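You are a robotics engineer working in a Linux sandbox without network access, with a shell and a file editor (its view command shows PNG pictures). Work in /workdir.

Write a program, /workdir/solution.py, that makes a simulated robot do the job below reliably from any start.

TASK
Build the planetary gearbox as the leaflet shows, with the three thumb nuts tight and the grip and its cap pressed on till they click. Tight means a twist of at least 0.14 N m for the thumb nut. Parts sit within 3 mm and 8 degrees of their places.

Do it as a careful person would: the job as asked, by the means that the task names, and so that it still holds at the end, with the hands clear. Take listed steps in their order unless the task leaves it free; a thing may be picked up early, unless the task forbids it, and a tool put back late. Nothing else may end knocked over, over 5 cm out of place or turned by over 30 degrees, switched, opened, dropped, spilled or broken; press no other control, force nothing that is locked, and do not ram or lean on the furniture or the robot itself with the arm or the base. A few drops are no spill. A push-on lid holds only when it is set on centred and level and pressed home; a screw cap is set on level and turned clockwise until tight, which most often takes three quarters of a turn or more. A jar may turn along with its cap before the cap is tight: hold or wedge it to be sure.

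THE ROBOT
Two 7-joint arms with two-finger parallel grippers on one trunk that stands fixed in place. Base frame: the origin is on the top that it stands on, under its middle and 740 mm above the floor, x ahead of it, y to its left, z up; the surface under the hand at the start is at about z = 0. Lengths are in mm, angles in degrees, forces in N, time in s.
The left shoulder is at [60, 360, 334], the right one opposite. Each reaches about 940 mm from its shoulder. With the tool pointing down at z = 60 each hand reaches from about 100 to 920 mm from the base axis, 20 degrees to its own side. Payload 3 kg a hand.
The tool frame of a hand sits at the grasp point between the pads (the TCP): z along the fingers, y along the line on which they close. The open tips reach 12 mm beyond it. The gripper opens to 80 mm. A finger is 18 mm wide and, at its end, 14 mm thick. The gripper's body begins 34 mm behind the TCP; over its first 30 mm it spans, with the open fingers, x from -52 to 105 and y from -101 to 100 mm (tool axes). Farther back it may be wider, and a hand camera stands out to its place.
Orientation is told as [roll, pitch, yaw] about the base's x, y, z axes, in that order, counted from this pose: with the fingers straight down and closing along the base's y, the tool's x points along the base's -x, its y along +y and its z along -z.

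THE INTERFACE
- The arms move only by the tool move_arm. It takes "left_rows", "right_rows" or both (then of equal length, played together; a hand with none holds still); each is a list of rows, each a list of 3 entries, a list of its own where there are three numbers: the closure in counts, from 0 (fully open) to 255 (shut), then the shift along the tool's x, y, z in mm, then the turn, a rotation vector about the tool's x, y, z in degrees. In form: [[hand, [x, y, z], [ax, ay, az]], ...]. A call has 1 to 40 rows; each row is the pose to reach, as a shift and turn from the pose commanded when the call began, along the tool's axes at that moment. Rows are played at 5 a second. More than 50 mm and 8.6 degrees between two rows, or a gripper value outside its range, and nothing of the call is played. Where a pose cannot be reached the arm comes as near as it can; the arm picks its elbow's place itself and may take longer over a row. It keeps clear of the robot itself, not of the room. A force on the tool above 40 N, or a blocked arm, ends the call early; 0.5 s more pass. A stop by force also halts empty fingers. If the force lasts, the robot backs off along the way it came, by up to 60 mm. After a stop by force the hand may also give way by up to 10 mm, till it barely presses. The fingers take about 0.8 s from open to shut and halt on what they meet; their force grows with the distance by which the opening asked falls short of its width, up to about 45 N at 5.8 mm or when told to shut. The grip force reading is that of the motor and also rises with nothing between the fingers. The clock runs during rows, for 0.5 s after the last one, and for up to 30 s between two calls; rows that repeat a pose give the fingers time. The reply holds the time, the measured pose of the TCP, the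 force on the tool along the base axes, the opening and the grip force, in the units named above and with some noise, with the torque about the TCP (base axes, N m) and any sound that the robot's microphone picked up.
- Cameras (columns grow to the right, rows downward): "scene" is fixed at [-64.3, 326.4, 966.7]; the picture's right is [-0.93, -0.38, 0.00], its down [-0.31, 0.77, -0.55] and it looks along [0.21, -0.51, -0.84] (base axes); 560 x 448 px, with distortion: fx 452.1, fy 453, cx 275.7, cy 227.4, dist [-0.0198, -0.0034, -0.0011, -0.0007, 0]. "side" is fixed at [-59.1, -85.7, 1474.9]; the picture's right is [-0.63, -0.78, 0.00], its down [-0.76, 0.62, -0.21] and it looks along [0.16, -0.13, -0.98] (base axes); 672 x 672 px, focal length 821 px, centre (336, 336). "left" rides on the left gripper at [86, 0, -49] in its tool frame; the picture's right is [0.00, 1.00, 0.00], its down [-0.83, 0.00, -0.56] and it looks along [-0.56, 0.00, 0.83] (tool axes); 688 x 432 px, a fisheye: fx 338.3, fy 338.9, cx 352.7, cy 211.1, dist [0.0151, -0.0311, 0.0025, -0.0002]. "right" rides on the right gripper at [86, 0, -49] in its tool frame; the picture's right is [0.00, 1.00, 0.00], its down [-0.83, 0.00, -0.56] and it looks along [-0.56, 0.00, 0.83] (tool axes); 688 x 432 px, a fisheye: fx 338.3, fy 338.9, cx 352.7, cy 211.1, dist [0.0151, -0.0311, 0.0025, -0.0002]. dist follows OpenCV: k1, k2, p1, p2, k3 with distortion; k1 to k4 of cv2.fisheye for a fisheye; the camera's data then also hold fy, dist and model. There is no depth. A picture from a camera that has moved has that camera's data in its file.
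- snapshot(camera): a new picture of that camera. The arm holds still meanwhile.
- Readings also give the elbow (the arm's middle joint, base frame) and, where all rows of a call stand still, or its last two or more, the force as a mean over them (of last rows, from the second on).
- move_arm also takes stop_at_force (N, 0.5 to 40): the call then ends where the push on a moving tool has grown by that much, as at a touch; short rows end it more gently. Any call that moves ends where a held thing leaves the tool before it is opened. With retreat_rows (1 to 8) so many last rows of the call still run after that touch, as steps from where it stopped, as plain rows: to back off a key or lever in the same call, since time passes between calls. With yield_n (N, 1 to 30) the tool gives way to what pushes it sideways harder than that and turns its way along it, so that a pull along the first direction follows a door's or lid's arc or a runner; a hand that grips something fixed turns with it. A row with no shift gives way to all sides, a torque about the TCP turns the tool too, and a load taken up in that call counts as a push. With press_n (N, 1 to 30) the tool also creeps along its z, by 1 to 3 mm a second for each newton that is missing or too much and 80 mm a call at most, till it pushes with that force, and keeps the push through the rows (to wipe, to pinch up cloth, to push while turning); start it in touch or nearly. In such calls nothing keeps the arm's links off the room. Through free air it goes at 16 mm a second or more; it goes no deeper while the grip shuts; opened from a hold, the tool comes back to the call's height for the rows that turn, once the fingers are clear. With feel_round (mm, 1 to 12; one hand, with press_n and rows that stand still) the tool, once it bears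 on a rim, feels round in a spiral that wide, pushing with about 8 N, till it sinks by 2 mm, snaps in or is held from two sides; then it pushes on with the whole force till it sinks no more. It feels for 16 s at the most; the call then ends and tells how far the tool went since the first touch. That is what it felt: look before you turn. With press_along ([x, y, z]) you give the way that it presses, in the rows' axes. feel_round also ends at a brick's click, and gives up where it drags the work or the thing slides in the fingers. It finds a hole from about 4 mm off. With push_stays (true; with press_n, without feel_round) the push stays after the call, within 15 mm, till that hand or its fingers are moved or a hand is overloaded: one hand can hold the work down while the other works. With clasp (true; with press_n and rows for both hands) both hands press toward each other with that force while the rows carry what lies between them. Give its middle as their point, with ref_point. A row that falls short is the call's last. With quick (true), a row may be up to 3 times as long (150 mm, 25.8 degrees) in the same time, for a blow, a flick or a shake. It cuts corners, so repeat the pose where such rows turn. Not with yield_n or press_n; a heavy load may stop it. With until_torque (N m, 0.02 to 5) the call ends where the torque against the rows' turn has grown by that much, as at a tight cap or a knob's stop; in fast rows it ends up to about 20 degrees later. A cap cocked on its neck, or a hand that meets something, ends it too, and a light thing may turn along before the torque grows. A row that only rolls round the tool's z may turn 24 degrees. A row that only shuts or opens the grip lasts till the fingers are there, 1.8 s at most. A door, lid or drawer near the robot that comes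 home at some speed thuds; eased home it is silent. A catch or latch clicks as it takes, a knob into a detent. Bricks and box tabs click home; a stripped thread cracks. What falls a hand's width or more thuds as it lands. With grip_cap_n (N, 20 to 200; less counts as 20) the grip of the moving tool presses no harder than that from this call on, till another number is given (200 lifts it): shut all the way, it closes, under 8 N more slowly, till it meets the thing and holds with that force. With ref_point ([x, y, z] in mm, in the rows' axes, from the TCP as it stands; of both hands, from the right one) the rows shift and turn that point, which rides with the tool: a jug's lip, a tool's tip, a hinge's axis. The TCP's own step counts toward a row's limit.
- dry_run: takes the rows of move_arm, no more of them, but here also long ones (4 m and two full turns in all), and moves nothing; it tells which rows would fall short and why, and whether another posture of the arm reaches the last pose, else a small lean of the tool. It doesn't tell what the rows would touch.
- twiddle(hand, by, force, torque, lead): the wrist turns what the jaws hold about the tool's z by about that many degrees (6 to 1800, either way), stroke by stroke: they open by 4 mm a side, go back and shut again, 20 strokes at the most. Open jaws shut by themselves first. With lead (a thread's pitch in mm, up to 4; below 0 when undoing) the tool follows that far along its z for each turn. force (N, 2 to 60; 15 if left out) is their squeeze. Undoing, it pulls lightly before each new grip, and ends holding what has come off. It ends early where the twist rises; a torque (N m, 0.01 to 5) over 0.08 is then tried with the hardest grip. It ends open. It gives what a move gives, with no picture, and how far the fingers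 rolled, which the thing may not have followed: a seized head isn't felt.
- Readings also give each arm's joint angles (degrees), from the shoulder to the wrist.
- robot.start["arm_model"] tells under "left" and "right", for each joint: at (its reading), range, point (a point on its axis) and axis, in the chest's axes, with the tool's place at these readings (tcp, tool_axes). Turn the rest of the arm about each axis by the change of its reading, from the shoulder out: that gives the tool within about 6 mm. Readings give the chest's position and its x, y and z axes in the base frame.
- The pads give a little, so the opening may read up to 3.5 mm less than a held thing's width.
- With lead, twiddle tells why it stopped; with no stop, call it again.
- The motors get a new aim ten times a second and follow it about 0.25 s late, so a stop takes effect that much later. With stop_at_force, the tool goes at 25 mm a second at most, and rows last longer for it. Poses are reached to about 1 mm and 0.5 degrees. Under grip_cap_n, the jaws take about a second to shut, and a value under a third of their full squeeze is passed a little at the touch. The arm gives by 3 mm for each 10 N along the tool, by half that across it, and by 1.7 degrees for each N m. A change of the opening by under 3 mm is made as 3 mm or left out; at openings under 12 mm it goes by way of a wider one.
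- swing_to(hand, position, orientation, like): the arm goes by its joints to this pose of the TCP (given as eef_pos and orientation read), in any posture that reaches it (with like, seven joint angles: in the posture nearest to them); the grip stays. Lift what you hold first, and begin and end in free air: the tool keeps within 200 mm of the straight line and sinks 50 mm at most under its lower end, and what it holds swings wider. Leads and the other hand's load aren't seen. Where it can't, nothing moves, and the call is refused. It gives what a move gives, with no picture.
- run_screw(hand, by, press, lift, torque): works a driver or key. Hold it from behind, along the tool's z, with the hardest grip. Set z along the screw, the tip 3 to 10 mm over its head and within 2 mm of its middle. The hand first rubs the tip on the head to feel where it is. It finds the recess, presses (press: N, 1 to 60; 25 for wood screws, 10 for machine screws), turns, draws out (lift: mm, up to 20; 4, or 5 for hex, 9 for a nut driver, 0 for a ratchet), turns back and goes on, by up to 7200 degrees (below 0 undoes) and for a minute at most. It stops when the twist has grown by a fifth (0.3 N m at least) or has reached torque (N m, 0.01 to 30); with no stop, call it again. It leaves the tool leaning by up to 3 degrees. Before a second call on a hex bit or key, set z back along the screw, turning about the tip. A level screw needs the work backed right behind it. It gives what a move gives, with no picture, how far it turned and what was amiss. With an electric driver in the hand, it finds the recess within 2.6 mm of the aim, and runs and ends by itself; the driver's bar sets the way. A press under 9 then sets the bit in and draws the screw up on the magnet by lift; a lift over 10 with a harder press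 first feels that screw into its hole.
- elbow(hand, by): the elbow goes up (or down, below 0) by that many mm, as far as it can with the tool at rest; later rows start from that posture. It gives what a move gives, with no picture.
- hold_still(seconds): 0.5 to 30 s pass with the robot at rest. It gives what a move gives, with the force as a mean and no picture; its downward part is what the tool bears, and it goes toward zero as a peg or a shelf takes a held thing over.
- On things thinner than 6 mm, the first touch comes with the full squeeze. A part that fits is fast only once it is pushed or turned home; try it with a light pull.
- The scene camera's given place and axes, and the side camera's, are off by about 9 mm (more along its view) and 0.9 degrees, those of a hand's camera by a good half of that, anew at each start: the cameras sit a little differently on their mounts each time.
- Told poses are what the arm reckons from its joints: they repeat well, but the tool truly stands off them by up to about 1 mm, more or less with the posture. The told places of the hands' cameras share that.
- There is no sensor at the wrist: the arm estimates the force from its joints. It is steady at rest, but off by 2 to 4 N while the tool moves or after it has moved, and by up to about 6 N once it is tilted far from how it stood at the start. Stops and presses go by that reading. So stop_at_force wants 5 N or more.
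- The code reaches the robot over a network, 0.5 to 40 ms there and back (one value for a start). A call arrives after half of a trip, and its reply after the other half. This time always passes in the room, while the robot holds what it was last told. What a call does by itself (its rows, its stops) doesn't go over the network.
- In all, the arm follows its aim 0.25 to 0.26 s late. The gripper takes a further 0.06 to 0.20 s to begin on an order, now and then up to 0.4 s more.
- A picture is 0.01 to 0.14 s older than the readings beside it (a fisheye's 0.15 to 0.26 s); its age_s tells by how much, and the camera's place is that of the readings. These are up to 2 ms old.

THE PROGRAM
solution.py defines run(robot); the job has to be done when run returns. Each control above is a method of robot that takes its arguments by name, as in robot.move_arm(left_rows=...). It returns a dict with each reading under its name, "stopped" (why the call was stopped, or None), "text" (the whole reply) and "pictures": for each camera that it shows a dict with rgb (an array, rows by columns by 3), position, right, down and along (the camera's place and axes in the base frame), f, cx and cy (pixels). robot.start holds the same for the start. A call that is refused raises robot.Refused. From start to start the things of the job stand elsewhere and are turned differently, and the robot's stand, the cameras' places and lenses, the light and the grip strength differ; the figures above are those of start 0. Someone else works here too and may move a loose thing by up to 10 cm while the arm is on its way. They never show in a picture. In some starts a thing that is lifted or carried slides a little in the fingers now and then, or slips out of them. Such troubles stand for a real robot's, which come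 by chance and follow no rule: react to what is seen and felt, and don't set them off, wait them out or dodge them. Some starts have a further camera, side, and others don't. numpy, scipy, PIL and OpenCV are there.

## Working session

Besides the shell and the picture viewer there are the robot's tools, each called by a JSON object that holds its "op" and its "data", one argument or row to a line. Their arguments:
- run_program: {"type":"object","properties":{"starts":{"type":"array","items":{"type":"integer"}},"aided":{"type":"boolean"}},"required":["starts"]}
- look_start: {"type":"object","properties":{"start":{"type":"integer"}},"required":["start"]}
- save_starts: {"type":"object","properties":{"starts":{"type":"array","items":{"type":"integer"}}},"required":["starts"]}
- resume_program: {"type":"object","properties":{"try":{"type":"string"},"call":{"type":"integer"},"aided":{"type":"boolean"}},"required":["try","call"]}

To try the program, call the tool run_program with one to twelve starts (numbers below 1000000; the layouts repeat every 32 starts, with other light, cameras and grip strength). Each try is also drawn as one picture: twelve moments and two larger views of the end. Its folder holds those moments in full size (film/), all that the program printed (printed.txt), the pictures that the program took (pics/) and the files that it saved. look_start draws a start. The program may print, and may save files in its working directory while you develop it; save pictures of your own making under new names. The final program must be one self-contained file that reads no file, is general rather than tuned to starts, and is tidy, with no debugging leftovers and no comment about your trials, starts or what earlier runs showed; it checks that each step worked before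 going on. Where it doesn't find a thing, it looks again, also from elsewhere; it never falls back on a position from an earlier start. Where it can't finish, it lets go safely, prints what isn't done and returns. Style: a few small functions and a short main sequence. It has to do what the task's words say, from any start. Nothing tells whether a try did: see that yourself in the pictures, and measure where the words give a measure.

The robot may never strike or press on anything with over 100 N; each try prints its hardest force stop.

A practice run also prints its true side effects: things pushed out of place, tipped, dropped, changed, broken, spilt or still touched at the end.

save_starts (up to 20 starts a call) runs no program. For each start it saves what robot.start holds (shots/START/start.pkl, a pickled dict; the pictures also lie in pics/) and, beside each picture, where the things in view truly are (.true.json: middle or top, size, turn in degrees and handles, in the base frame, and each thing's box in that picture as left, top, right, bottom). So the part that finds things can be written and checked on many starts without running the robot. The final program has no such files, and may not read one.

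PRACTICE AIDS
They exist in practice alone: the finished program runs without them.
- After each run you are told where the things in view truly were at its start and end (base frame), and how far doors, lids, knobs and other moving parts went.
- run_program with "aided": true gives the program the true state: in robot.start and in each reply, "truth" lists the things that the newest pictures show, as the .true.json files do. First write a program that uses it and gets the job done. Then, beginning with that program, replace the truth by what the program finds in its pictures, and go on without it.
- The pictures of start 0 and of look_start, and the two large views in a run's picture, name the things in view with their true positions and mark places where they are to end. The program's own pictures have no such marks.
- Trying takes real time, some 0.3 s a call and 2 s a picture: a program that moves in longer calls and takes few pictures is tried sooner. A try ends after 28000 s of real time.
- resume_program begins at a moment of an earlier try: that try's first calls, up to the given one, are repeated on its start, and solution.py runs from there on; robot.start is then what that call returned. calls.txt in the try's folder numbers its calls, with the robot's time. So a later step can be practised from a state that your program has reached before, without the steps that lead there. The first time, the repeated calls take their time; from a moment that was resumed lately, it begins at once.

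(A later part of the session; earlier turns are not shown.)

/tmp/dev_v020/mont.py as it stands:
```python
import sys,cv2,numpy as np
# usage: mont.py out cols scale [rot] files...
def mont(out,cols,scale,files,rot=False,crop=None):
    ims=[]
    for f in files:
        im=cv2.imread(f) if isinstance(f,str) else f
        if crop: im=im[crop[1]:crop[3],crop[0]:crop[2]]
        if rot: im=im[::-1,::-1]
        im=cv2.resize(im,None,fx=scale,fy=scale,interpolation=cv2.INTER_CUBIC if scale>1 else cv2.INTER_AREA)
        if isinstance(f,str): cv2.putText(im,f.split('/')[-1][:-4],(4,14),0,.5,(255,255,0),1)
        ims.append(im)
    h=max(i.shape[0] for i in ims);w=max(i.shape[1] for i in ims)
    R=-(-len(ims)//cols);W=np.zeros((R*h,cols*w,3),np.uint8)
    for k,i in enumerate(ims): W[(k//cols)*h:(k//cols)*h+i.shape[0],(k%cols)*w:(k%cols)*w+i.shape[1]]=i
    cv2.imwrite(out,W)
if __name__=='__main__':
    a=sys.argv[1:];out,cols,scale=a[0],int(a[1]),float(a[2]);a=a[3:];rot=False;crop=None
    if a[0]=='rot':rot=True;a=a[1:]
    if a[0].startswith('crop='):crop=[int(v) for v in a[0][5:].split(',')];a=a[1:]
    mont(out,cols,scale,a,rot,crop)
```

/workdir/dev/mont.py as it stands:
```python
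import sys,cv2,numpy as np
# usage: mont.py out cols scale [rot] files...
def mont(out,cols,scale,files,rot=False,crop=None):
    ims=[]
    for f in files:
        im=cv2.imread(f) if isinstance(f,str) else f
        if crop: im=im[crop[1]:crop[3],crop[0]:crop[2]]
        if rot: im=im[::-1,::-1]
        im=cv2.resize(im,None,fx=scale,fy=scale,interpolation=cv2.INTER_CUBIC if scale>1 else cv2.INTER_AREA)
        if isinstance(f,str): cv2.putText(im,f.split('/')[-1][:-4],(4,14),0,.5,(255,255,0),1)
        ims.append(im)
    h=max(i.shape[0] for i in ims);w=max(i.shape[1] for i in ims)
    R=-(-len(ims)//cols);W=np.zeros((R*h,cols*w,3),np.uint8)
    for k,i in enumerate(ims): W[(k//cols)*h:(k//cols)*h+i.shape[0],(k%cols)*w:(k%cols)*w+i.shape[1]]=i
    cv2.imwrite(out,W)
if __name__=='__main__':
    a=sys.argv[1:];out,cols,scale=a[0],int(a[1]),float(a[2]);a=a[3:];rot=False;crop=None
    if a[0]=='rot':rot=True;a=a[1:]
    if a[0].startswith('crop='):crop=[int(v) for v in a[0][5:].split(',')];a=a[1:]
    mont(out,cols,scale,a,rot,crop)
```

```bash
cd /workdir/dev; cat s6_work.py
```

```text
# ---------------------------------------------------------------- picking up and putting down

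LEANS = np.array([-36, -30, -24, -15, 0, 15, 30, 42, 48, 54, 60])
STEEP_LEANS = np.array([-33, -30, -27, 42, 45, 48, 51, 54])
WIDE_OPEN = 80
DETOUR = 11  # the cost of putting a part down to take it anew


@dataclass(eq=False)
class Grasp:
    cost: float
    arm: Arm
    part: Part
    hold: np.ndarray       # the tool's pose in the part's frame
    width: float           # what the fingers span
    opening: float
    posture: np.ndarray    # above the part
    suits: bool            # whether the part can go straight into its seat when held like this


def leaning(hold, lean):
    """The hold tipped about the line between the pads, with the fingertips as low as they were."""
    angle = np.radians(abs(lean))
    return hold @ frame((6 - 6 * np.cos(angle) - 9 * np.sin(angle)) * UP) @ about(6 * UP, (0, lean, 0))


def lean_cost(lean):
    return np.maximum(lean / 15, -lean / 8)


def landing(kind, held):
    """How best to stand a part that is held like this on the table: the cost, and the tool's pose over the origin."""
    leans = np.arange(-48, 70, 3)
    tools = np.array([tool_pose((0, 0, 0), 0, lean) for lean in leans])
    parts, balls = tools @ held, placed(np.vstack([HAND, fingers(kind.width)]), tools)
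    touch = -(kind.hull @ parts[:, 2, :3].T + parts[:, 2, 3]).min(0)
    drop = np.maximum((balls[..., 3] - balls[..., 2]).max(1) + 1 - touch, 0)
    costs = tilt_of(parts) / 4 + drop
    best = np.argmin(costs + lean_cost(leans))
    return costs[best], frame([*-parts[best, :2, 3], touch[best] + drop[best]]) @ tools[best]


def pinches(part):
    """Holds across a level line through a tipped part, about which the hand can turn it upright."""
    kind = part.kind
    lines = [(carry(pose, [*hold[:2, 3], kind.waist]), pose[:3, :3] @ hold[:3, 1])
             for pose in turned(part.pose, 120 if kind is BRIDGE else 10) for hold in kind.holds[:1 + (kind is BRIDGE)]]
    least = min(abs(line[2]) for _, line in lines)
    return [np.linalg.inv(part.pose) @ tool_pose([*middle[:2], max(middle[2] + 5, 15.5)], bearing_of(line) - 90)
            for middle, line in lines if abs(line[2]) < least + 0.05]


def grasps(bench, part, arm, choices, width, opening, suits=False):
    """The handiest grasp of these choices (hold, cost), in a list; an empty one if none can be made."""
    if not choices:
        return []
    bench.mind(but=part)
    holds, costs = map(np.array, zip(*choices))
    costs = costs + 0.5 * arm.is_parked + 4 * bench.room.hides(part.middle, part.pose @ holds)
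    return [Grasp(cost, arm, part, holds[number], width, opening, posture, suits)
            for cost, number, posture in arm.options(part.pose @ holds, opening, part.kind.lift, costs)[:1]]


def all_round(choices, period):
    return [(hold, cost) for first, cost in choices for hold in turned(np.eye(4), period) @ first]


def detours(bench, part):
    """Grasps after which the part is stood on the table again: leaning ones, for a small part even with only one finger
    reaching in, and for a tipped part those that bring it nearest to upright."""
    def leans(holds, angles=LEANS):
        holds = [(leaning(hold, lean), lean_cost(lean)) for hold in holds for lean in angles]
        return [(hold, cost + landing(kind, np.linalg.inv(hold))[0]) for hold, cost in holds]

    kind = part.kind
    ways = [(all_round(leans(kind.holds), kind.period), kind.width, kind.width + 12)]
    if part.askew:
        width = kind.width if kind in (RING, BRIDGE) else 2 * kind.radius
        ways = ways[:int(tilt_of(part.pose) < 30)] + [(leans(pinches(part)), width, width + 12 + 6 * (kind is BRIDGE))]
    if kind in (NUT, CAP):
        choices = ways[-1][0] if part.askew else all_round(leans(kind.holds, STEEP_LEANS), 3)
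        shifts = [frame((0, side * ((WIDE_OPEN - kind.width) / 2 - 2.5), 0)) for side in (-1, 1)]
        ways.append(([(hold @ shift, cost + 2) for hold, cost in choices for shift in shifts], kind.width, WIDE_OPEN))
    return [grasp for way in ways for arm in bench.arms for grasp in grasps(bench, part, arm, *way)]


def plan_grasp(bench, parts, seat):
    """The best grasp of one of these parts: one that suits the seat, unless a detour is much handier."""
    kind, found, seating = seat.kind, [], {}
    for arm in bench.arms:
        bench.mind(building=True)
        goals = turned(arm.base @ seat.release, kind.period)
        choices = [(hold, 1.5 * cost + (hold - kind.holds[0])[2, 3]) for hold in kind.holds
                   for cost, _, _ in arm.options(goals @ hold, kind.width + 8, seat.lift)[:1]]
        seating[arm] = min([cost for _, cost in choices], default=np.inf)
        found += [grasp for part in parts if not part.askew
                  for grasp in grasps(bench, part, arm, all_round(choices, kind.period), kind.width, kind.width + 12, True)]
    bench.builder = min(seating, key=seating.get)
    extra = DETOUR + seating[bench.builder]
    if all(grasp.cost > extra + 2 for grasp in found):
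        found += [grasp for part in parts for grasp in detours(bench, part)]
    if not found:
        raise Trouble(f"no hand can take the {kind.name}")
    return min(found, key=lambda grasp: grasp.cost + (0 if grasp.suits else extra))


def approach(bench, seat):
    """Brings a hand over a loose part for this seat; returns the grasp, set right by a picture from there, and that."""
    kind = seat.kind
    for _ in range(16):
        grasp = plan_grasp(bench, bench.find(kind), seat)
        arm, planned = grasp.arm, grasp.part
        bench.mind()
        arm.grip(grasp.opening)
        if not arm.try_above(planned.pose @ grasp.hold, grasp.posture):
            continue
        view = arm.look()
        if planned.askew:
            return grasp, view
        bench.loose.remove(planned)
        for part in bench.notice(view, planned.place):
            if part.kind is kind and length(part.place - planned.place) < 6:
                part.pose = min(turned(part.pose, kind.period), key=lambda pose: length(pose[:3, 0] - planned.pose[:3, 0]))
                grasp.part, goal = part, part.pose @ grasp.hold
                bench.mind(but=part)
                if (arm.hand_gaps(goal[None], grasp.opening) > LEAST_GAPS).all() and arm.can_follow(arm.way_down(goal)):
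                    return grasp, view
                arm.shunned.append(grasp.posture)
        if kind in bench.missing():
            bench.stray = planned
            arm.shunned.append(grasp.posture)
    raise Trouble(f"no hand gets at the {kind.name}")


def pick_up(bench, seat):
    """Takes a part for this seat and lifts it; returns the grasp."""
    grasp, view = approach(bench, seat)
    arm, part, goal = grasp.arm, grasp.part, grasp.part.pose @ grasp.hold
    kind = RACE if part.kind is BEARING and tilt_of(part.pose) > 45 else part.kind
    bench.loose.remove(part)
    bench.mind()
    bench.stray = part
    arm.shunned.append(grasp.posture)  # until it has worked
    turning, pivot = 5 * (kind.trials > 1 or part.askew), frame(part.pose[:3, 3])
    arm.follow(arm.way_down(goal, max(part.heights.max() + 18 - goal[2, 3], 10)))
    arm.check_arrival()
    if arm.feel(goal, 4, 10):
        raise Trouble(f"the fingers met something beside the {kind.name}")
    pose, shares = fit([bench.rest_of(view, kind) for view in (view, arm.look())], kind, part.pose,
                       [5, 5, 1, 0, 0, turning], pivot=pivot)
    if shares[1] < 0.3 and not bench.room.hides(part.middle, [goal]):
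        raise Trouble(f"the {kind.name} is not between the fingers")
    held = np.linalg.inv(arm.pose) @ (pose if shares[1] >= 0.3 else part.pose)
    if grasp.opening == WIDE_OPEN:
        held[1, 3] = 0
    arm.grip(0)
    if not -4.5 < arm.opening - grasp.width < (9 if kind is BRIDGE and part.askew else 2):  # its feet are wider
        arm.grip(grasp.opening)
        raise Trouble(f"the fingers did not close on the {kind.name}")
    view = bench.rest_of(arm.look(), kind)
    pose, shares = fit([view], kind, view.tool @ held, [1, 1, 0, 0, 0, turning], pivot=pivot)
    arm.held, bench.stray = Part(part.kind, np.linalg.inv(view.tool) @ pose, shares[0]), None
    arm.shunned.pop()
    if kind is BEARING:
        arm.go(frame(7 * UP) @ arm.aim)  # straight off its peg
    arm.retreat()
    return grasp


def see_hold(bench, arm):
    """Takes a picture and notes how far the held part has slid and turned in the fingers."""
    kind = arm.held.kind
    view = bench.plain(arm.look(), kind)
    pose, _ = fit([view], kind, view.tool @ arm.held.pose, [0, 0, 5, 0, 0, 0], (20, 10, 4))
    pose, shares = fit([view], kind, pose, [0, 0, 5, 0, 0, 3 * (kind.trials > 1)], (3, 2))
    if shares[0] < 0.5 * arm.held.score:
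        raise Trouble(f"the {kind.name} has tipped in the fingers")
    arm.held.pose = np.linalg.inv(view.tool) @ pose


def room_at(bench, places, kind):
    """How much room a part would have at these places, counting the wide berth that a hand needs round the robot."""
    balls = np.c_[places, np.full(len(places), kind.radius)]
    robot = np.array([(0, 0, 0, 130)] + [(*arm.shoulder[:2], 0, 210) for arm in bench.arms])
    return np.minimum.reduce([drum_gaps(balls, bench.room.drums * [1, 1, 1, 9]), ball_gaps(balls, robot),
                              bench.room.leaflet_gaps(places) - kind.radius - 40,
                              630 - abs(places[:, 1] - bench.base[1, 3])])


def put_down(bench, arm):
    """Stands the held part, as upright as may be, on a free patch of the table that is easy to get at."""
    kind, (_, tool) = arm.held.kind, landing(arm.held.kind, arm.held.pose)
    for _ in range(4):
        bench.mind()
        places = table_grid((330, 0), 200, 500)[::12, ::12].reshape(-1, 3)
        places = places[(length(places[:, :2] - arm.shoulder[:2]) < 650) & (places[:, 0] + kind.radius < 500)]
        awkward = np.maximum(abs(length(places[:, :2] - bench.builder.shoulder[:2]) - 480) - 130, 0)
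        costs = length(places - arm.pose[:3, 3]) / 100 + awkward / 12 \
            - np.minimum(room_at(bench, places, kind), 105 - kind.radius) / 8
        poses, costs = zip(*[(pose, costs[k]) for k in np.argsort(costs)[:15] for pose in turned(frame(places[k]), 30)])
        spot = poses[arm.go_above(np.array(poses) @ tool, arm.opening + 12, kind.lift, costs)]
        bench.notice(arm.look().without([Part(kind, arm.pose @ arm.held.pose)]), spot[:2, 3], 100)
        if room_at(bench, spot[None, :3, 3], kind) > 10:
            break
    if not arm.feel(frame(6 * UP) @ spot @ tool, 3, 10):
        arm.feel(frame(-UP) @ spot @ tool, 1, 6)
    bench.stray = Part(kind, spot)
    arm.let_go(arm.opening + 12)


def free_hands(bench):
    """Lifts the hands out of what they were at, and stands on the table what they still hold."""
    for arm in bench.arms:
        if arm.has_lost:
            bench.stray, arm.held = Part(arm.held.kind, arm.pose @ arm.held.pose), None
        arm.retreat()
        if arm.held:
            put_down(bench, arm)


# ---------------------------------------------------------------- building in

NUDGES = [(0, 0, 0)] + [(*polar(1.5, angle)[:2], (-1) ** k) for k, angle in enumerate((0, 180, 60, 240, 120, 300))]
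ATTEMPTS = 16
THREAD_LEAD, TIGHT = 1.25, 0.22
PUSHES = [(1, 30), (1, 40), (3, 40), (5, 40)]  # the length of the rows, and the force at which they end


def lower(arm, seat, pose):
    """Lowers the held part into its seat; where it is held up, tries again a little to the side.

    A bearing need only get on to its pin: it slides down that by itself.
    """
    kind, hold = seat.kind, np.linalg.inv(arm.held.pose)
    beyond, leeway, force = (0, max(seat.entry - 4 - pose[2, 3], 2.5), 22) if kind is BEARING else (2.5, 2.5, 12)
    arm.go(frame((seat.entry + 6 - pose[2, 3]) * UP) @ pose @ hold)
    for x, y, turn in NUDGES:
        goal = pose @ frame((x, y, 0), np.degrees(1.5 * turn / kind.radius) * (kind.trials > 1) * UP) @ hold
        if x or y:
            arm.feel(frame(3 * UP) @ arm.aim, 3, 30)
            arm.feel(frame((arm.aim[2, 3] - goal[2, 3]) * UP) @ goal, 3, 30)
        if arm.aim[2, 3] < goal[2, 3] + 4 or not arm.feel(frame(3 * UP) @ goal, 3, force):
            arm.feel(frame(-beyond * UP) @ goal, 1, force - 4)
        if arm.pose[2, 3] < goal[2, 3] + leeway:
            return
    raise Trouble(f"the {kind.name} does not go into its place")


def insert(bench, arm, seat):
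    """Carries the held part over its seat, takes aim, lowers it and lets go."""
    kind = seat.kind
    if kind in (RING, BRIDGE):
        see_hold(bench, arm)
    bench.mind(building=True)
    poses = turned(arm.base @ seat.release, kind.period)
    pose = poses[arm.go_above(poses @ np.linalg.inv(arm.held.pose), kind.width + 8, seat.lift)]
    see_hold(bench, arm)
    lower(arm, seat, pose)
    bench.stray = Part(kind, pose)
    arm.let_go(kind.width + 8)


def look_at_seat(bench, arm, seat):
    """Looks at a seat from up to three sides; returns how high the part sits in it, or None if it doesn't."""
    kind, pose = seat.kind, arm.base @ seat.pose
    highest = seat.short * (kind is not BEARING)
    costs = np.maximum(-polar(1, SIGHTS[:, 0]) @ seat.pose[:3, 3], 0) / 10 * (kind is NUT)  # no sun gear behind a nut
    for view in bench.close_ups([arm], carry(pose, kind.waist * UP), costs=costs):
        seen, shares = fit([bench.plain(view, kind)], kind, frame(highest / 2 * UP) @ pose,
                           [0.5, 0.5, 5, 0, 0, 5 * (kind.trials > 1)], (10, 5, 2))
        off = seen[:3, 3] - pose[:3, 3]
        if shares[0] > 0.4 and length(off[:2]) < (1.8 if kind is RING else 3) and -2.5 < off[2] < highest + 3.5:
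            return off[2]
    return None


def over_seat(arm, seat, height):
    """The tool's pose that high over a seat, upright and turned as it is."""
    return tool_pose((arm.base @ seat.pose)[:3, 3] + height * UP, bearing_of(-arm.aim[:3, 0]))


def tighten(bench, arm, seat, rise):
    """Spins a nut down its post and twists it; tells whether it got tight."""
    arm.grip(NUT.width + 8)
    for height in np.maximum(rise + 15.5 - np.arange(5) * 3.5, 17):
        if arm.feel(over_seat(arm, seat, height), 5, 12):
            raise Trouble("the fingers met something beside a thumb nut")
        stopped = arm.call("twiddle", hand=arm.side, by=1800, lead=THREAD_LEAD, torque=TIGHT)
        arm.aim, arm.closure = arm.pose, int(255 * (1 - arm.opening / 80))
        if "torque" in (stopped or ""):
            arm.retreat()
            if (look_at_seat(bench, arm, seat) or 0) > 3.5:
                raise Trouble("a thumb nut binds before it is down")
            return True
    return False


def press_home(arm, seat):
    """Presses on the part with the shut fingertips, harder each time; tells whether it clicked."""
    top = over_seat(arm, seat, seat.kind.height + 12)
    arm.grip(0)
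    for step, force in PUSHES:
        arm.go(frame(6 * UP) @ top)
        arm.feel(frame(-18 * UP) @ top, step, force)
        if "snap" in arm.sounds:
            return True
    return False


def finish(bench, arm, seat):
    """Tells whether the part is in its seat, after making it fast there if it is one that needs that."""
    rise = look_at_seat(bench, arm, seat)
    done = rise is not None
    if done and seat.kind is NUT:
        done = tighten(bench, arm, seat, rise)
    elif done and seat.kind in (GRIP, CAP):
        done = press_home(arm, seat)
    arm.retreat()
    return done


def build(bench, seat):
    """Brings a part into this seat."""
    for arm in bench.arms:
        arm.shunned, arm.sounds = [], ""
    for _ in range(ATTEMPTS):
        if bench.vain_hunts > 2:
            break
        try:
            free_hands(bench)
            if bench.stray and length(bench.stray.place - (bench.base @ seat.pose)[:2, 3]) < 25 and finish(bench, arm, seat):
                bench.built, bench.stray = bench.built + [seat], None
                return
            grasp = pick_up(bench, seat)
            arm = grasp.arm
            if grasp.suits:
                insert(bench, arm, seat)
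        except Trouble as trouble:
            print(f"Trying again, since {trouble}.")
    raise Trouble(f"the {seat.kind.name} could not be brought to its place")


def withdraw(bench):
    """Lets go safely and takes the hands out of the way."""
    for step in (free_hands, free_hands, Bench.park, Bench.park):
        with contextlib.suppress(Trouble):
            step(bench)


def run(robot):
    bench = Bench(robot)
    try:
        bench.survey()
        for seat in SEATS:
            build(bench, seat)
        print("The gearbox is built.")
    except Trouble as trouble:
        print(f"Stopped, since {trouble}. Not done:", ", ".join(seat.kind.name for seat in SEATS[len(bench.built):]))
    withdraw(bench)
```

```bash
cd /workdir/dev; cat s1_basics.py s2b_parts.py
```

```text
"""Builds the planetary gearbox of the leaflet with two arms and their hand cameras.

Lengths are in mm and angles in degrees; a pose is a 4 x 4 matrix in the base frame.
"""
import contextlib
import copy
from dataclasses import dataclass

import cv2
import numpy as np
from scipy import ndimage
from scipy.optimize import least_squares
from scipy.spatial.transform import Rotation

UP = np.array([0.0, 0.0, 1.0])


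class Trouble(Exception):
    """A step did not work out; it may be tried again."""


def frame(position=(0, 0, 0), rotvec=(0, 0, 0)):
    result = np.eye(4)
    result[:3, :3] = Rotation.from_rotvec(rotvec, degrees=True).as_matrix()
    result[:3, 3] = position
    return result


def about(point, rotvec):
    """A turn about a point."""
    return frame(point, rotvec) @ frame(-np.asarray(point))


def tool_pose(position, yaw=0.0, pitch=0.0, roll=0.0):
    """The tool's pose for an orientation as the robot tells it."""
    result = frame(position)
    result[:3, :3] = Rotation.from_euler("xyz", [roll, pitch, yaw], degrees=True).as_matrix() * [-1, 1, -1]
    return result


MOUNT = np.array([[0, -0.8269, -0.5623, 86], [1, 0, 0, 0], [0, -0.5623, 0.8269, -49], [0, 0, 0, 1]])


def viewing_pose(eye, target, yaw):
    """The tool's pose that has its camera at the eye, looking at the target, turned by about that yaw."""
    along = np.subtract(target, eye) / length(np.subtract(target, eye))
    down = np.cross(along, polar(1, yaw + 90))
    down /= length(down)
    camera = frame(eye)
    camera[:3, :3] = np.transpose([np.cross(down, along), down, along])
    return camera @ np.linalg.inv(MOUNT)


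def carry(pose, points):
    return np.asarray(points, float) @ pose[:3, :3].T + pose[:3, 3]


def polar(radius, angle, height=0.0):
    radius, angle, height = np.broadcast_arrays(radius, np.radians(angle), height)
    return np.stack([radius * np.cos(angle), radius * np.sin(angle), height], -1)


def bearing_of(vector):
    return np.degrees(np.arctan2(vector[..., 1], vector[..., 0]))


def tilt_of(pose):
    return np.degrees(np.arccos(np.clip(pose[..., 2, 2], -1, 1)))


def mismatch(poses, other):
    """About how far apart two poses are, counting a degree as a millimetre."""
    return np.abs((poses - other) * [60, 60, 60, 1]).max((-2, -1))


def wrap(angle, period=360.0):
    return (angle + period / 2) % period - period / 2


def length(vectors):
    return np.linalg.norm(vectors, axis=-1)


# ---------------------------------------------------------------- the parts, as sets of convex solids

def block(x, y, z):
    return np.array(np.meshgrid(x, y, z), float).reshape(3, -1).T


def drum(*rims, at=(0, 0, 0)):
    """A round solid through these rims (radius, height)."""
    return np.vstack([polar(radius, np.arange(0, 360, 10), height) for radius, height in rims]) + at


def around(count, *solids):
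    return [carry(frame(rotvec=360 * k / count * UP), solid) for k in range(count) for solid in solids]


def hoop(inner, outer, heights, count):
    return around(count, np.vstack([polar(r, np.array([-180, 0, 180]) / count, z) for r in (inner, outer) for z in heights]))


def tooth(*sections):
    """A gear's tooth through these sections (radius, half its width), from root to tip; both its ends are ridged."""
    flanks = [block([radius], (-half, half), (2.3, 11.6)) for radius, half in sections]
    return np.vstack(flanks + [block([sections[0][0], sections[1][0]], [0], (0, 14.2))])


@dataclass(eq=False)
class Kind:
    name: str
    hue: str
    solids: list
    radius: float
    height: float
    waist: float           # the height at which it shows widest from above
    blob: tuple            # the inner and outer radius of its colour there
    holds: tuple = ()      # the tool's poses for holding it, in its own frame
    width: float = 0       # what the fingers span then
    period: float = 15     # it looks the same when turned by this
    trials: int = 1        # how many turns to try within the period; 1 for what is round
    rests: tuple = (0,)    # the heights at which its underside may lie
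    drums: tuple = ()      # upright drums (x, y, radius, height) that enclose it
    hidden: tuple = ()     # solids that don't have its colour

    def __post_init__(self):
        self.drums = self.drums or [(0, 0, self.radius, self.height)]
        self.hull = np.vstack(self.solids + list(self.hidden))
        self.berth = max(16, 0.7 * self.radius)  # the room to leave between it and the posts when it is carried
        self.lift = 54 + self.berth


def from_above(*heights):
    return [tool_pose(height * UP) for height in heights]


GEAR = [drum((17, 0), (17, 14))] + around(12, tooth((16, 3.2), (21.2, 2.2), (23.8, 0.7)))
LUG = carry(frame(rotvec=45 * UP), block((80, 103.7), (-9.8, 9.8), (1, 4)))
LOBE = np.vstack([block([21], (-6.3, 6.3), (15.3, 26.4)), block([23.9], (-2.4, 2.4), (15.3, 26.4))])
SPOKE = [drum((11.1, 18), (11.1, 26), at=(42, 0, 0)), drum((6.6, 0), (6.6, 18), at=(42, 0, 0)),
         block((0, 42), (-7.3, 7.3), (18, 26))]

PLATE = Kind("base plate", "black", [drum((85.5, 1), (85.5, 14.7))], 86, 15, 12, (0, 85))
BASE = Kind("base", "black", PLATE.solids + around(4, LUG), 104, 60, 12, (0, 85))
BEARING = Kind("bearing", "pink", hoop(6.1, 9.1, [7], 18), 11, 7, 7, (5, 9), from_above(8.5, 14), 22, rests=(15, 0),
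               hidden=[drum((11, 0), (11, 7))])
RACE = Kind("bearing", "grey", [drum((9.1, 0), (10.8, 0.7), (10.8, 6.3), (9.1, 7))], 11, 7, 3.5, (0, 9))  # one on its rim
SUN = Kind("sun gear", "yellow", GEAR + [drum((8.9, 14), (8.9, 32.5)), drum((5.9, 32), (5.9, 43.7), (4.9, 44.7))],
           24, 45, 9, (0, 20), from_above(28), 18, period=30, trials=6, drums=[(0, 0, 24, 14), (0, 0, 9, 45)])
PLANET = Kind("planet gear", "teal", GEAR + [drum((12.9, 14), (12.9, 23.8))],
              24, 24, 11, (0, 20), from_above(27.5), 26, period=30, trials=6, drums=[(0, 0, 24, 14), (0, 0, 13, 24)])
RING = Kind("ring gear", "orange", hoop(67, 77, (0, 14.7), 36) + around(36, tooth((68, 4.5), (63.4, 2.7), (60.5, 1.2))),
            77, 15, 10, (64, 77), [tool_pose(polar(68.7, 5, 18), yaw) for yaw in (95, -85)], 16.7, period=10, trials=5,
            drums=[(x, y, 10, 15) for x, y, _ in polar(68.5, np.arange(0, 360, 10))])
BRIDGE = Kind("bridge", "white", [drum((17.1, 18), (17.1, 26))] + around(3, *SPOKE),
              53, 26, 25, (10, 17), [tool_pose((24.7, 0, 30.5), yaw) for yaw in (0, 180)], 14.6, period=120, trials=20,
              drums=[(0, 0, 17, 26)] + [(x, y, 11, 26) for r in (24, 42) for x, y, _ in polar(r, [0, 120, 240])])
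NUT = Kind("thumb nut", "yellow", [drum((11.9, 4), (12.4, 4.5), (12.4, 13.4), (11.9, 14)), drum((7.8, 0), (7.8, 5))],
           12.5, 14, 9, (0, 12), from_above(15.5), 24.6)
GRIP = Kind("grip", "red",
            [drum((23.1, 15.3), (23.1, 26.4)), drum((10, 0), (10, 16)), drum((6, 26), (6, 35))] + around(12, LOBE),
            24, 35, 22, (0, 23), from_above(28.5), 47.8, period=30, trials=6, drums=[(0, 0, 24, 27), (0, 0, 6, 35)])
CAP = Kind("cap", "black", [drum((10.9, 0), (10.9, 10.9), (7.4, 14.4))], 11, 15, 8, (0, 11), from_above(15.5), 22)
COUNTS = {RING: 1, BRIDGE: 1, GRIP: 1, SUN: 1, PLANET: 3, BEARING: 4, NUT: 3, CAP: 1}


@dataclass(eq=False)
class Part:
    kind: Kind
    pose: np.ndarray
    score: float = 1.0
    distance: float = 0.0  # from which it was seen
    askew: bool = False    # it is tipped, or lies on something

    @property
    def place(self):
        return self.pose[:2, 3]

    @property
    def middle(self):
        return carry(self.pose, self.kind.waist * UP)

    @property
    def heights(self):
        return carry(self.pose, self.kind.hull)[:, 2]

    @property
    def lies_flat(self):
        return any(abs(self.heights - self.kind.hull[:, 2] - rest).max() < 3.5 for rest in self.kind.rests)

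    def drums(self):
        if self.askew:
            return [(x, y, radius, z + radius) for x, y, z, radius in self.balls()]
        return [(*carry(self.pose, (x, y, 0))[:2], radius, self.pose[2, 3] + height)
                for x, y, radius, height in self.kind.drums]

    def balls(self):
        balls = [(x, y, z, radius) for x, y, radius, height in self.kind.drums
                 for z in (0.6 * radius, max(height - radius, 0.6 * radius))]
        return placed(np.array(balls), self.pose[None])[0]


@dataclass(eq=False)
class Seat:
    kind: Kind
    pose: np.ndarray       # in the base's frame
    entry: float           # the height of the part's underside where it first meets something
    short: float = 0       # lowering ends this much above its place

    @property
    def release(self):
        return frame(self.short * UP) @ self.pose

    @property
    def lift(self):
        """From there up to where it is clear of the posts and all else."""
        return max(self.entry, 60) + self.kind.berth - self.release[2, 3]


POSTS = polar(42, [0, 120, 240])
SEATS = ([Seat(BEARING, frame(14.5 * UP), 22, 3.5)] + [Seat(BEARING, frame(post + 14.5 * UP), 60, 12) for post in POSTS]
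         + [Seat(SUN, frame(13.7 * UP), 22)] + [Seat(PLANET, frame(post + 13.7 * UP, 15 * UP), 60) for post in POSTS]
         + [Seat(RING, frame(12 * UP), 28), Seat(BRIDGE, frame(21 * UP), 60)]
         + [Seat(NUT, frame(post + 47.3 * UP), 60, 7.2) for post in POSTS]
         + [Seat(GRIP, frame(48 * UP), 59, 1.3), Seat(CAP, frame(74.8 * UP), 83, 1.3)])
```

```bash
cd /workdir/dev; cat ../runs/037_start323/printed.txt; ls ../runs/037_start323; ls ../runs/037_start323/pics | wc -l; sed -n 170,260p ../runs/037_start323/calls.txt | cut -c1-140; cat pm.py; cat ol.py; cat devlib.py; cat e22.py
```

```text
Trying again, since stopped in row 2 (left hand): the held thing left the tool; the commanded pose is now the measured one.
Trying again, since the bearing has left the fingers.
Trying again, since no bearing is to be seen.
Trying again, since no bearing is to be seen.
Trying again, since no bearing is to be seen.
Stopped, since the bearing could not be brought to its place. Not done: bearing, sun gear, planet gear, planet gear, planet gear, ring gear, bridge, thumb nut, thumb nut, thumb nut, grip, cap
calls.txt
film
film.png
pics
printed.txt
solution.py
744
170 193.9 s snapshot
171 196.1 s swing_to
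172 197.9 s swing_to
173 197.9 s dry_run
174 199.0 s hold_still
175 199.0 s snapshot
176 201.5 s swing_to
177 203.7 s swing_to
178 205.8 s swing_to
179 205.8 s dry_run
180 206.9 s hold_still
181 206.9 s snapshot
182 210.8 s swing_to
183 212.7 s swing_to
184 214.5 s swing_to
185 214.6 s dry_run
186 215.6 s hold_still
187 215.7 s snapshot
188 216.5 s swing_to
189 216.6 s dry_run
190 217.6 s hold_still
191 217.6 s snapshot
192 218.5 s swing_to
193 218.5 s dry_run
194 219.6 s hold_still
195 219.6 s snapshot
196 223.6 s swing_to
197 225.4 s swing_to
198 227.3 s swing_to
199 229.2 s swing_to
200 229.3 s dry_run
201 230.3 s hold_still
202 230.4 s snapshot
203 233.4 s swing_to
204 233.4 s dry_run
205 234.5 s hold_still
206 234.5 s snapshot
207 236.6 s swing_to
208 238.4 s swing_to
209 238.4 s dry_run
210 239.4 s hold_still
211 239.5 s snapshot
212 241.8 s swing_to
213 243.9 s swing_to
214 245.9 s swing_to
215 246.0 s dry_run
216 247.0 s hold_still
217 247.1 s snapshot
218 251.6 s swing_to
219 253.3 s swing_to
220 253.3 s dry_run
221 254.4 s hold_still
222 254.4 s snapshot
223 256.6 s swing_to
224 258.4 s swing_to
225 258.4 s dry_run
226 259.5 s hold_still
227 259.5 s snapshot
228 262.0 s swing_to
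229 264.1 s swing_to
230 266.1 s swing_to
231 266.2 s dry_run
232 267.2 s hold_still
233 267.2 s snapshot
234 272.8 s swing_to
235 275.1 s swing_to
236 277.4 s swing_to
237 277.5 s dry_run
238 278.5 s hold_still
239 278.6 s snapshot
240 282.1 s swing_to
241 282.2 s dry_run
242 283.2 s hold_still
243 283.2 s snapshot
244 285.5 s swing_to
245 287.2 s swing_to
246 287.2 s dry_run
247 288.3 s hold_still
248 288.3 s snapshot
249 290.4 s swing_to
250 292.1 s swing_to
251 292.1 s dry_run
252 293.2 s hold_still
253 293.2 s snapshot
254 299.3 s swing_to
255 301.2 s swing_to
256 303.1 s swing_to
257 304.8 s swing_to
258 306.5 s swing_to
259 306.6 s dry_run
260 307.6 s hold_still
"""pm.py RUN_start out cols scale n0 n1 : montage of the pictures whose snapshot call numbers lie in n0..n1 (no log needed)"""
import sys,glob,cv2,json,numpy as np
from mont import mont
run,out,cols,scale,n0,n1=sys.argv[1],sys.argv[2],int(sys.argv[3]),float(sys.argv[4]),int(sys.argv[5]),int(sys.argv[6])
F=sorted([f for f in glob.glob(f'/workdir/runs/{run}/pics/*.png') if not f.split('/')[-1].startswith('000_')],key=lambda f:int(f.split('/')[-1].split('_')[0]))
N=[int(l.split()[0]) for l in open(f'/workdir/runs/{run}/calls.txt') if 'snapshot' in l]
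ims=[]
for n,f in zip(N[::-1],F[::-1]):
    if n0<=n<=n1:
        im=cv2.imread(f)[::-1,::-1]
        if len(sys.argv)>7: im=im[40:330,190:490]
        im=cv2.resize(im,None,fx=scale,fy=scale,interpolation=cv2.INTER_AREA);cv2.putText(im,f"{n} {f.split('/')[-1][:-4]}",(2,12),0,.42,(255,255,0));ims.insert(0,im)
mont(out,cols,1,ims)
# offline helpers
exec(open('/workdir/dev/plan.py').read().split("if __"+"name__")[0])
import glob,re
from mont import mont
KINDS={k.name:k for k in COUNTS}
def load(path):
    d=pickle.load(open(path,'rb'));r=Rb();r.start=d['start'];b=Bench(r)
    P=lambda ps:[Part(KINDS[n],*r) for n,*r in ps]
    b.base,b.loose,b.built,b.pegs=d['base'],P(d['loose']),SEATS[:d['built']],d['pegs'];vars(b.room).update(d['room'])
    for a,x in zip(b.arms,d['arms']): vars(a).update(x)
    return b
def cks(run): return sorted(glob.glob(f'/workdir/runs/{run}/ck_*.pkl'),key=lambda f:int(re.findall(r'ck_(\d+)',f)[0]))
def logs(run):
    L=pickle.load(open(f'/workdir/runs/{run}/log.pkl','rb'))
    F=sorted([f for f in glob.glob(f'/workdir/runs/{run}/pics/*.png') if not f.split('/')[-1].startswith('000_')],key=lambda f:int(f.split('/')[-1].split('_')[0]))
    if L and 'rgb' not in L[0]['pic']:
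        for l,f in zip(L[::-1],F[::-1]): l['file']=f
    return L
def mkview(l):
    s=l['cam'];T=tool_pose(l['read'][s+'_eef_pos'],*l['read'][s+'_orientation'][::-1])
    return View(dict(l['pic'],rgb=cv2.imread(l['file'])[...,::-1]) if 'file' in l else l['pic'],T,l['mount'],l['read'].get(s+'_grip_width',80))
_v=open('/workdir/dev/vis.py').read(); exec(_v[_v.index('def bgr'):])


import pickle, time, inspect, traceback
np.set_printoptions(suppress=True,precision=2,linewidth=250)
LIMIT=1800;LOG=[];OUT=open('out.txt','w',buffering=1);STATE={'truth':{}}
_print=print
def say(*a): _print(*a,file=OUT)
def print(*a): say('PRINT',*a); _print(f'#{STATE["n"]}',*[str(x)[:110] for x in a])
def six(T): return np.r_[T[:3,3],Rotation.from_matrix(T[:3,:3]).as_rotvec(degrees=True)]
def save(): pickle.dump(LOG,open('log.pkl','wb'))
def show(side,r,tag=''):
    g=lambda n:r[side+'_'+n]
    ex={k:v for k,v in r.items() if not k.startswith(('left','right','chest')) and k not in('text','pictures','clock','truth','arm_model') and not k.startswith(('stopped ','stops so')) and v}
    say(f'#{STATE.get("n")} {side[0]} {tag} t{r["clock"]}',g('eef_pos'),g('orientation'),'F',g('wrist_force'),'Mz',g('moment')[2],'w',g('grip_width'),str(ex).replace("; the commanded pose now lies on the row's line, as far along as the tool got",'').replace('the force on the tool changed by as much as was asked','FORCE')[:400] if ex else '')
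class Spy:
    def __init__(s,robot): s._r=robot; STATE['n']=0; STATE['start']=robot.start
    def __getattr__(s,name):
        f=getattr(s._r,name)
        if name in('start','Refused'): return f
        def call(**k):
            STATE['n']+=1
            if STATE['n']>LIMIT: raise SystemError('call limit')
            try: r=f(**k)
            except s._r.Refused as e: STATE['n']-=1; say(f'#{STATE["n"]} REFUSED',name,str(e)[:150]); raise
            if name=='snapshot': STATE['pic']=r['pictures'][k['camera']];STATE['truth']=r.get('truth')
            elif name=='dry_run':
                if 'fall short' in r['text']: say(f'#{STATE["n"]} dry',r['text'][:200].replace('\n',' '))
            else:
                opts={a:b for a,b in k.items() if not a.endswith('rows') and a not in('like','position','orientation','hand','seconds')}
                side=k.get('hand') or ('left' if 'left_rows' in k else 'right')
                if name!='hold_still' or r.get('heard') or r.get('stopped'):
                    who=[x.function for x in inspect.stack(0)[1:9] if x.function not in('call','follow','go','feel','hop','swing','try_above','go_above','<module>','_look','look')][:1]
                    show(side,r,name[:5]+' '+' '.join(who+[f'{x}={y}' for x,y in opts.items()]))
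                    if name=='twiddle': say('      TEXT',[l for l in r['text'].split('\n') if not l.startswith(('left','right','chest','clock'))])
            return r
        return call
_look=Arm.look
def look(s):
    try: return _look(s)
    finally:
        LOG.append(dict(tag=inspect.stack(0)[1].function,n=STATE['n'],cam=s.side,pic={k:v for k,v in STATE['pic'].items() if k!='rgb'},mount=s.mount,base=s.base,truth=STATE.get('truth'),read={k:v for k,v in s.reading.items() if k not in('pictures','text')}));say(f'#{STATE["n"]} picture {len(LOG)-1} {LOG[-1]["tag"]} q',s.posture.round().astype(int))
Arm.look=look
_fit=fit
def fit(views,kind,pose,slack,*a,**k):
    p,q=_fit(views,kind,pose,slack,*a,**k);who=[f.function for f in inspect.stack(0)[1:3]]
    if who[0]!='locate':
        say('   fit',who[0],kind.name,'at',p[:3,3],'yaw %.1f'%bearing_of(p[:3,0]),'tilt',np.degrees(p[:2,2]),'moved',p[:3,3]-pose[:3,3],'in tool',carry(np.linalg.inv(views[-1].tool),p[:3,3]),'share',q)
        if LOG: LOG[-1].setdefault('fits',[]).append((kind.name,p))
    return p,q
_plan=plan_grasp
def plan_grasp(*a):
    g=_plan(*a);T=g.part.pose@g.hold
    say('PLAN',g.part.kind.name,g.part.pose[:3,3],'%.2f'%g.part.score,g.arm.side,'cost %.1f'%g.cost,'lean %.0f'%np.degrees(np.arcsin(T[2,0])),'open',g.opening,'suits',g.suits);return g
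plan_grasp.__name__='plan_grasp'
_examine=examine
def examine(views,kind,point):
    p=_examine(views,kind,point);T=[t for t in STATE.get('truth') or [] if length(np.array(t['centre'][:2])-p.place)<45]
    say('EXAMINE',kind.name,carry(p.pose,kind.height/2*UP),'tilt %.0f'%tilt_of(p.pose),'score %.2f'%p.score,'low %.1f'%p.heights.min(),'TRUE',[(t['name'],t['centre'],t.get('tilt')) for t in T]);return p
def report(bench):
    for a in bench.arms: say(a.side,'mount',six(np.linalg.inv(MOUNT)@a.mount),'base',six(a.base))
    say('leaflet',six(bench.room.leaflet))
    for p in bench.loose: say(p.kind.name,p.pose[:3,3],'%.2f %.0f'%(p.score,p.distance))
KINDS={k.name:k for k in COUNTS}
def checkpoint(bench,tag):
    P=lambda ps:[(p.kind.name,p.pose,p.score,p.distance) for p in ps]
    d=dict(n=STATE['n'],start={k:v for k,v in STATE['start'].items() if k!='pictures'},base=bench.base,loose=P(bench.loose),built=len(bench.built),pegs=bench.pegs,room=dict(vars(bench.room)),
        arms=[{k:({a:b for a,b in v.items() if a!='pictures'} if k=='reading' else v) for k,v in vars(a).items() if k in('reading','aim','closure','hover','mount','base','random')} for a in bench.arms])
    pickle.dump(d,open(f'ck_{STATE["n"]}.pkl','wb')); say('CHECKPOINT',STATE['n'],tag)
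def restore(robot,path):
    d=pickle.load(open(path,'rb'))
    class R:
        start=d['start']
        def __getattr__(s,n): return getattr(robot,n)
    b=_Bench(Spy(R()));STATE['n']=d['n']
    P=lambda ps:[Part(KINDS[n],*r) for n,*r in ps]
    b.base,b.loose,b.built,b.pegs=d['base'],P(d['loose']),SEATS[:d['built']],d['pegs'];vars(b.room).update(d['room'])
    for a,x in zip(b.arms,d['arms']): vars(a).update(x)
    return b
_Bench=Bench;RESUME=None;UNTIL=99
def run(robot):
    bench=restore(robot,RESUME) if RESUME else Bench(Spy(robot))
    try:
        if not RESUME: bench.survey();report(bench)
        for seat in SEATS[len(bench.built):UNTIL]:
            checkpoint(bench,f'seat {len(bench.built)} {seat.kind.name}');build(bench,seat)
        print('built')
    except Trouble as trouble: print(f'Stopped, since {trouble}. Built {len(bench.built)}')
    except Exception: print('CRASH');say(traceback.format_exc())
    finally: save()
    STATE['n']-=100*(STATE['n']>LIMIT)
    try: withdraw(bench)
    finally: save()

_landing=landing;SCRAMBLE=[False]
def landing(kind,held):
    if not SCRAMBLE[0]: return _landing(kind,held)
    leans = np.arange(-48, 70, 3)
    tools = np.array([tool_pose((0, 0, 0), 0, lean) for lean in leans])
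    parts, balls = tools @ held, placed(np.vstack([HAND, fingers(kind.width)]), tools)
    touch = -(kind.hull @ parts[:, 2, :3].T + parts[:, 2, 3]).min(0)
    drop = np.maximum((balls[..., 3] - balls[..., 2]).max(1) + 1 - touch, 0)
    costs = (180-tilt_of(parts)) / 4 + drop
    best = np.argmin(costs + lean_cost(leans))
    return costs[best], frame([*-parts[best, :2, 3], touch[best] + drop[best]]) @ tools[best]
LIMIT=2600
def run(robot):
    bench=Bench(Spy(robot));bench.survey();report(bench)
    for kind in (BEARING,BRIDGE):
        seat=[s for s in SEATS if s.kind is kind][0];hist=[]
        for a in bench.arms: a.shunned=[]
        try:
            checkpoint(bench,'tumble '+kind.name)
            if kind is BEARING:
                pick_up(bench,seat);free_hands(bench)
            SCRAMBLE[0]=True;steps=0
            for attempt in range(10):
                try:
                    free_hands(bench);known=list(bench.loose);parts=bench.find(kind);new=[p for p in parts if p not in known]
                    if attempt: hist.append('%.0f'%tilt_of(new[0].pose)+'a'*new[0].askew if new else 'none')
                    if SCRAMBLE[0] and (steps>=2-(kind is BEARING) or new and tilt_of(new[0].pose)>160): SCRAMBLE[0]=False;hist.append('|')
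                    if SCRAMBLE[0]:
                        (new or sorted(parts,key=lambda p:length(p.place-(330,0))))[0].askew=True
                    elif not parts[0].askew: break
                    pick_up(bench,seat);steps+=1
                except Trouble as t: say('TROUBLE',t);hist.append(str(t)[:50])
            print(kind.name,*hist)
        except Trouble as t: print(kind.name,'failed',t);free_hands(bench);bench.stray=None
        except Exception: print('CRASH');say(traceback.format_exc());break
        finally: save();SCRAMBLE[0]=False
```

```bash
cd /workdir/dev; sed -n 120,168p ../runs/037_start323/calls.txt | tr '\n' ';' | cut -c1-1500; python3 pm.py 037_start323 /tmp/a.png 3 0.8 130 200; ls ../runs/037_start323/pics | head; cat ../runs/037_start323/pics/$(ls ../runs/037_start323/pics | grep json | sed -n 50p)
```

```text
120 131.0 s dry_run;121 132.5 s move_arm;122 134.0 s move_arm;123 135.1 s hold_still;124 135.1 s snapshot;125 136.6 s move_arm;126 137.6 s hold_still;127 137.7 s snapshot;128 138.5 s move_arm;129 140.0 s move_arm;130 141.7 s swing_to;131 142.5 s swing_to;132 143.7 s swing_to;133 143.7 s dry_run;134 144.8 s hold_still;135 144.8 s snapshot;136 146.0 s move_arm;137 147.2 s move_arm;138 150.2 s swing_to;139 150.2 s dry_run;140 151.2 s hold_still;141 151.3 s snapshot;142 156.5 s move_arm;143 158.0 s move_arm;144 160.8 s swing_to;145 162.6 s swing_to;146 165.0 s swing_to;147 165.1 s dry_run;148 166.1 s hold_still;149 166.2 s snapshot;150 169.7 s swing_to;151 171.5 s swing_to;152 173.2 s swing_to;153 173.2 s dry_run;154 174.3 s hold_still;155 174.3 s snapshot;156 176.5 s swing_to;157 178.3 s swing_to;158 178.3 s dry_run;159 179.3 s hold_still;160 179.4 s snapshot;161 181.9 s swing_to;162 184.0 s swing_to;163 186.2 s swing_to;164 186.2 s dry_run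;165 187.2 s hold_still;166 187.3 s snapshot;167 192.8 s swing_to;168 192.8 s dry_run;
000_left.json
000_left.png
000_right.json
000_right.png
000_scene.json
000_scene.png
000_side.json
000_side.png
009_right.json
009_right.png
{"position": [387.4, -178.5, 149.1], "right": [-0.5003, 0.8659, -0.0007], "down": [0.7196, 0.4162, 0.5558], "along": [0.4815, 0.2776, -0.8313], "f": 338.3, "cx": 352.7, "cy": 211.1, "fy": 338.9, "dist": [0.0151, -0.0311, 0.0025, -0.0002], "model": "fisheye", "age_s": 0.24}
```

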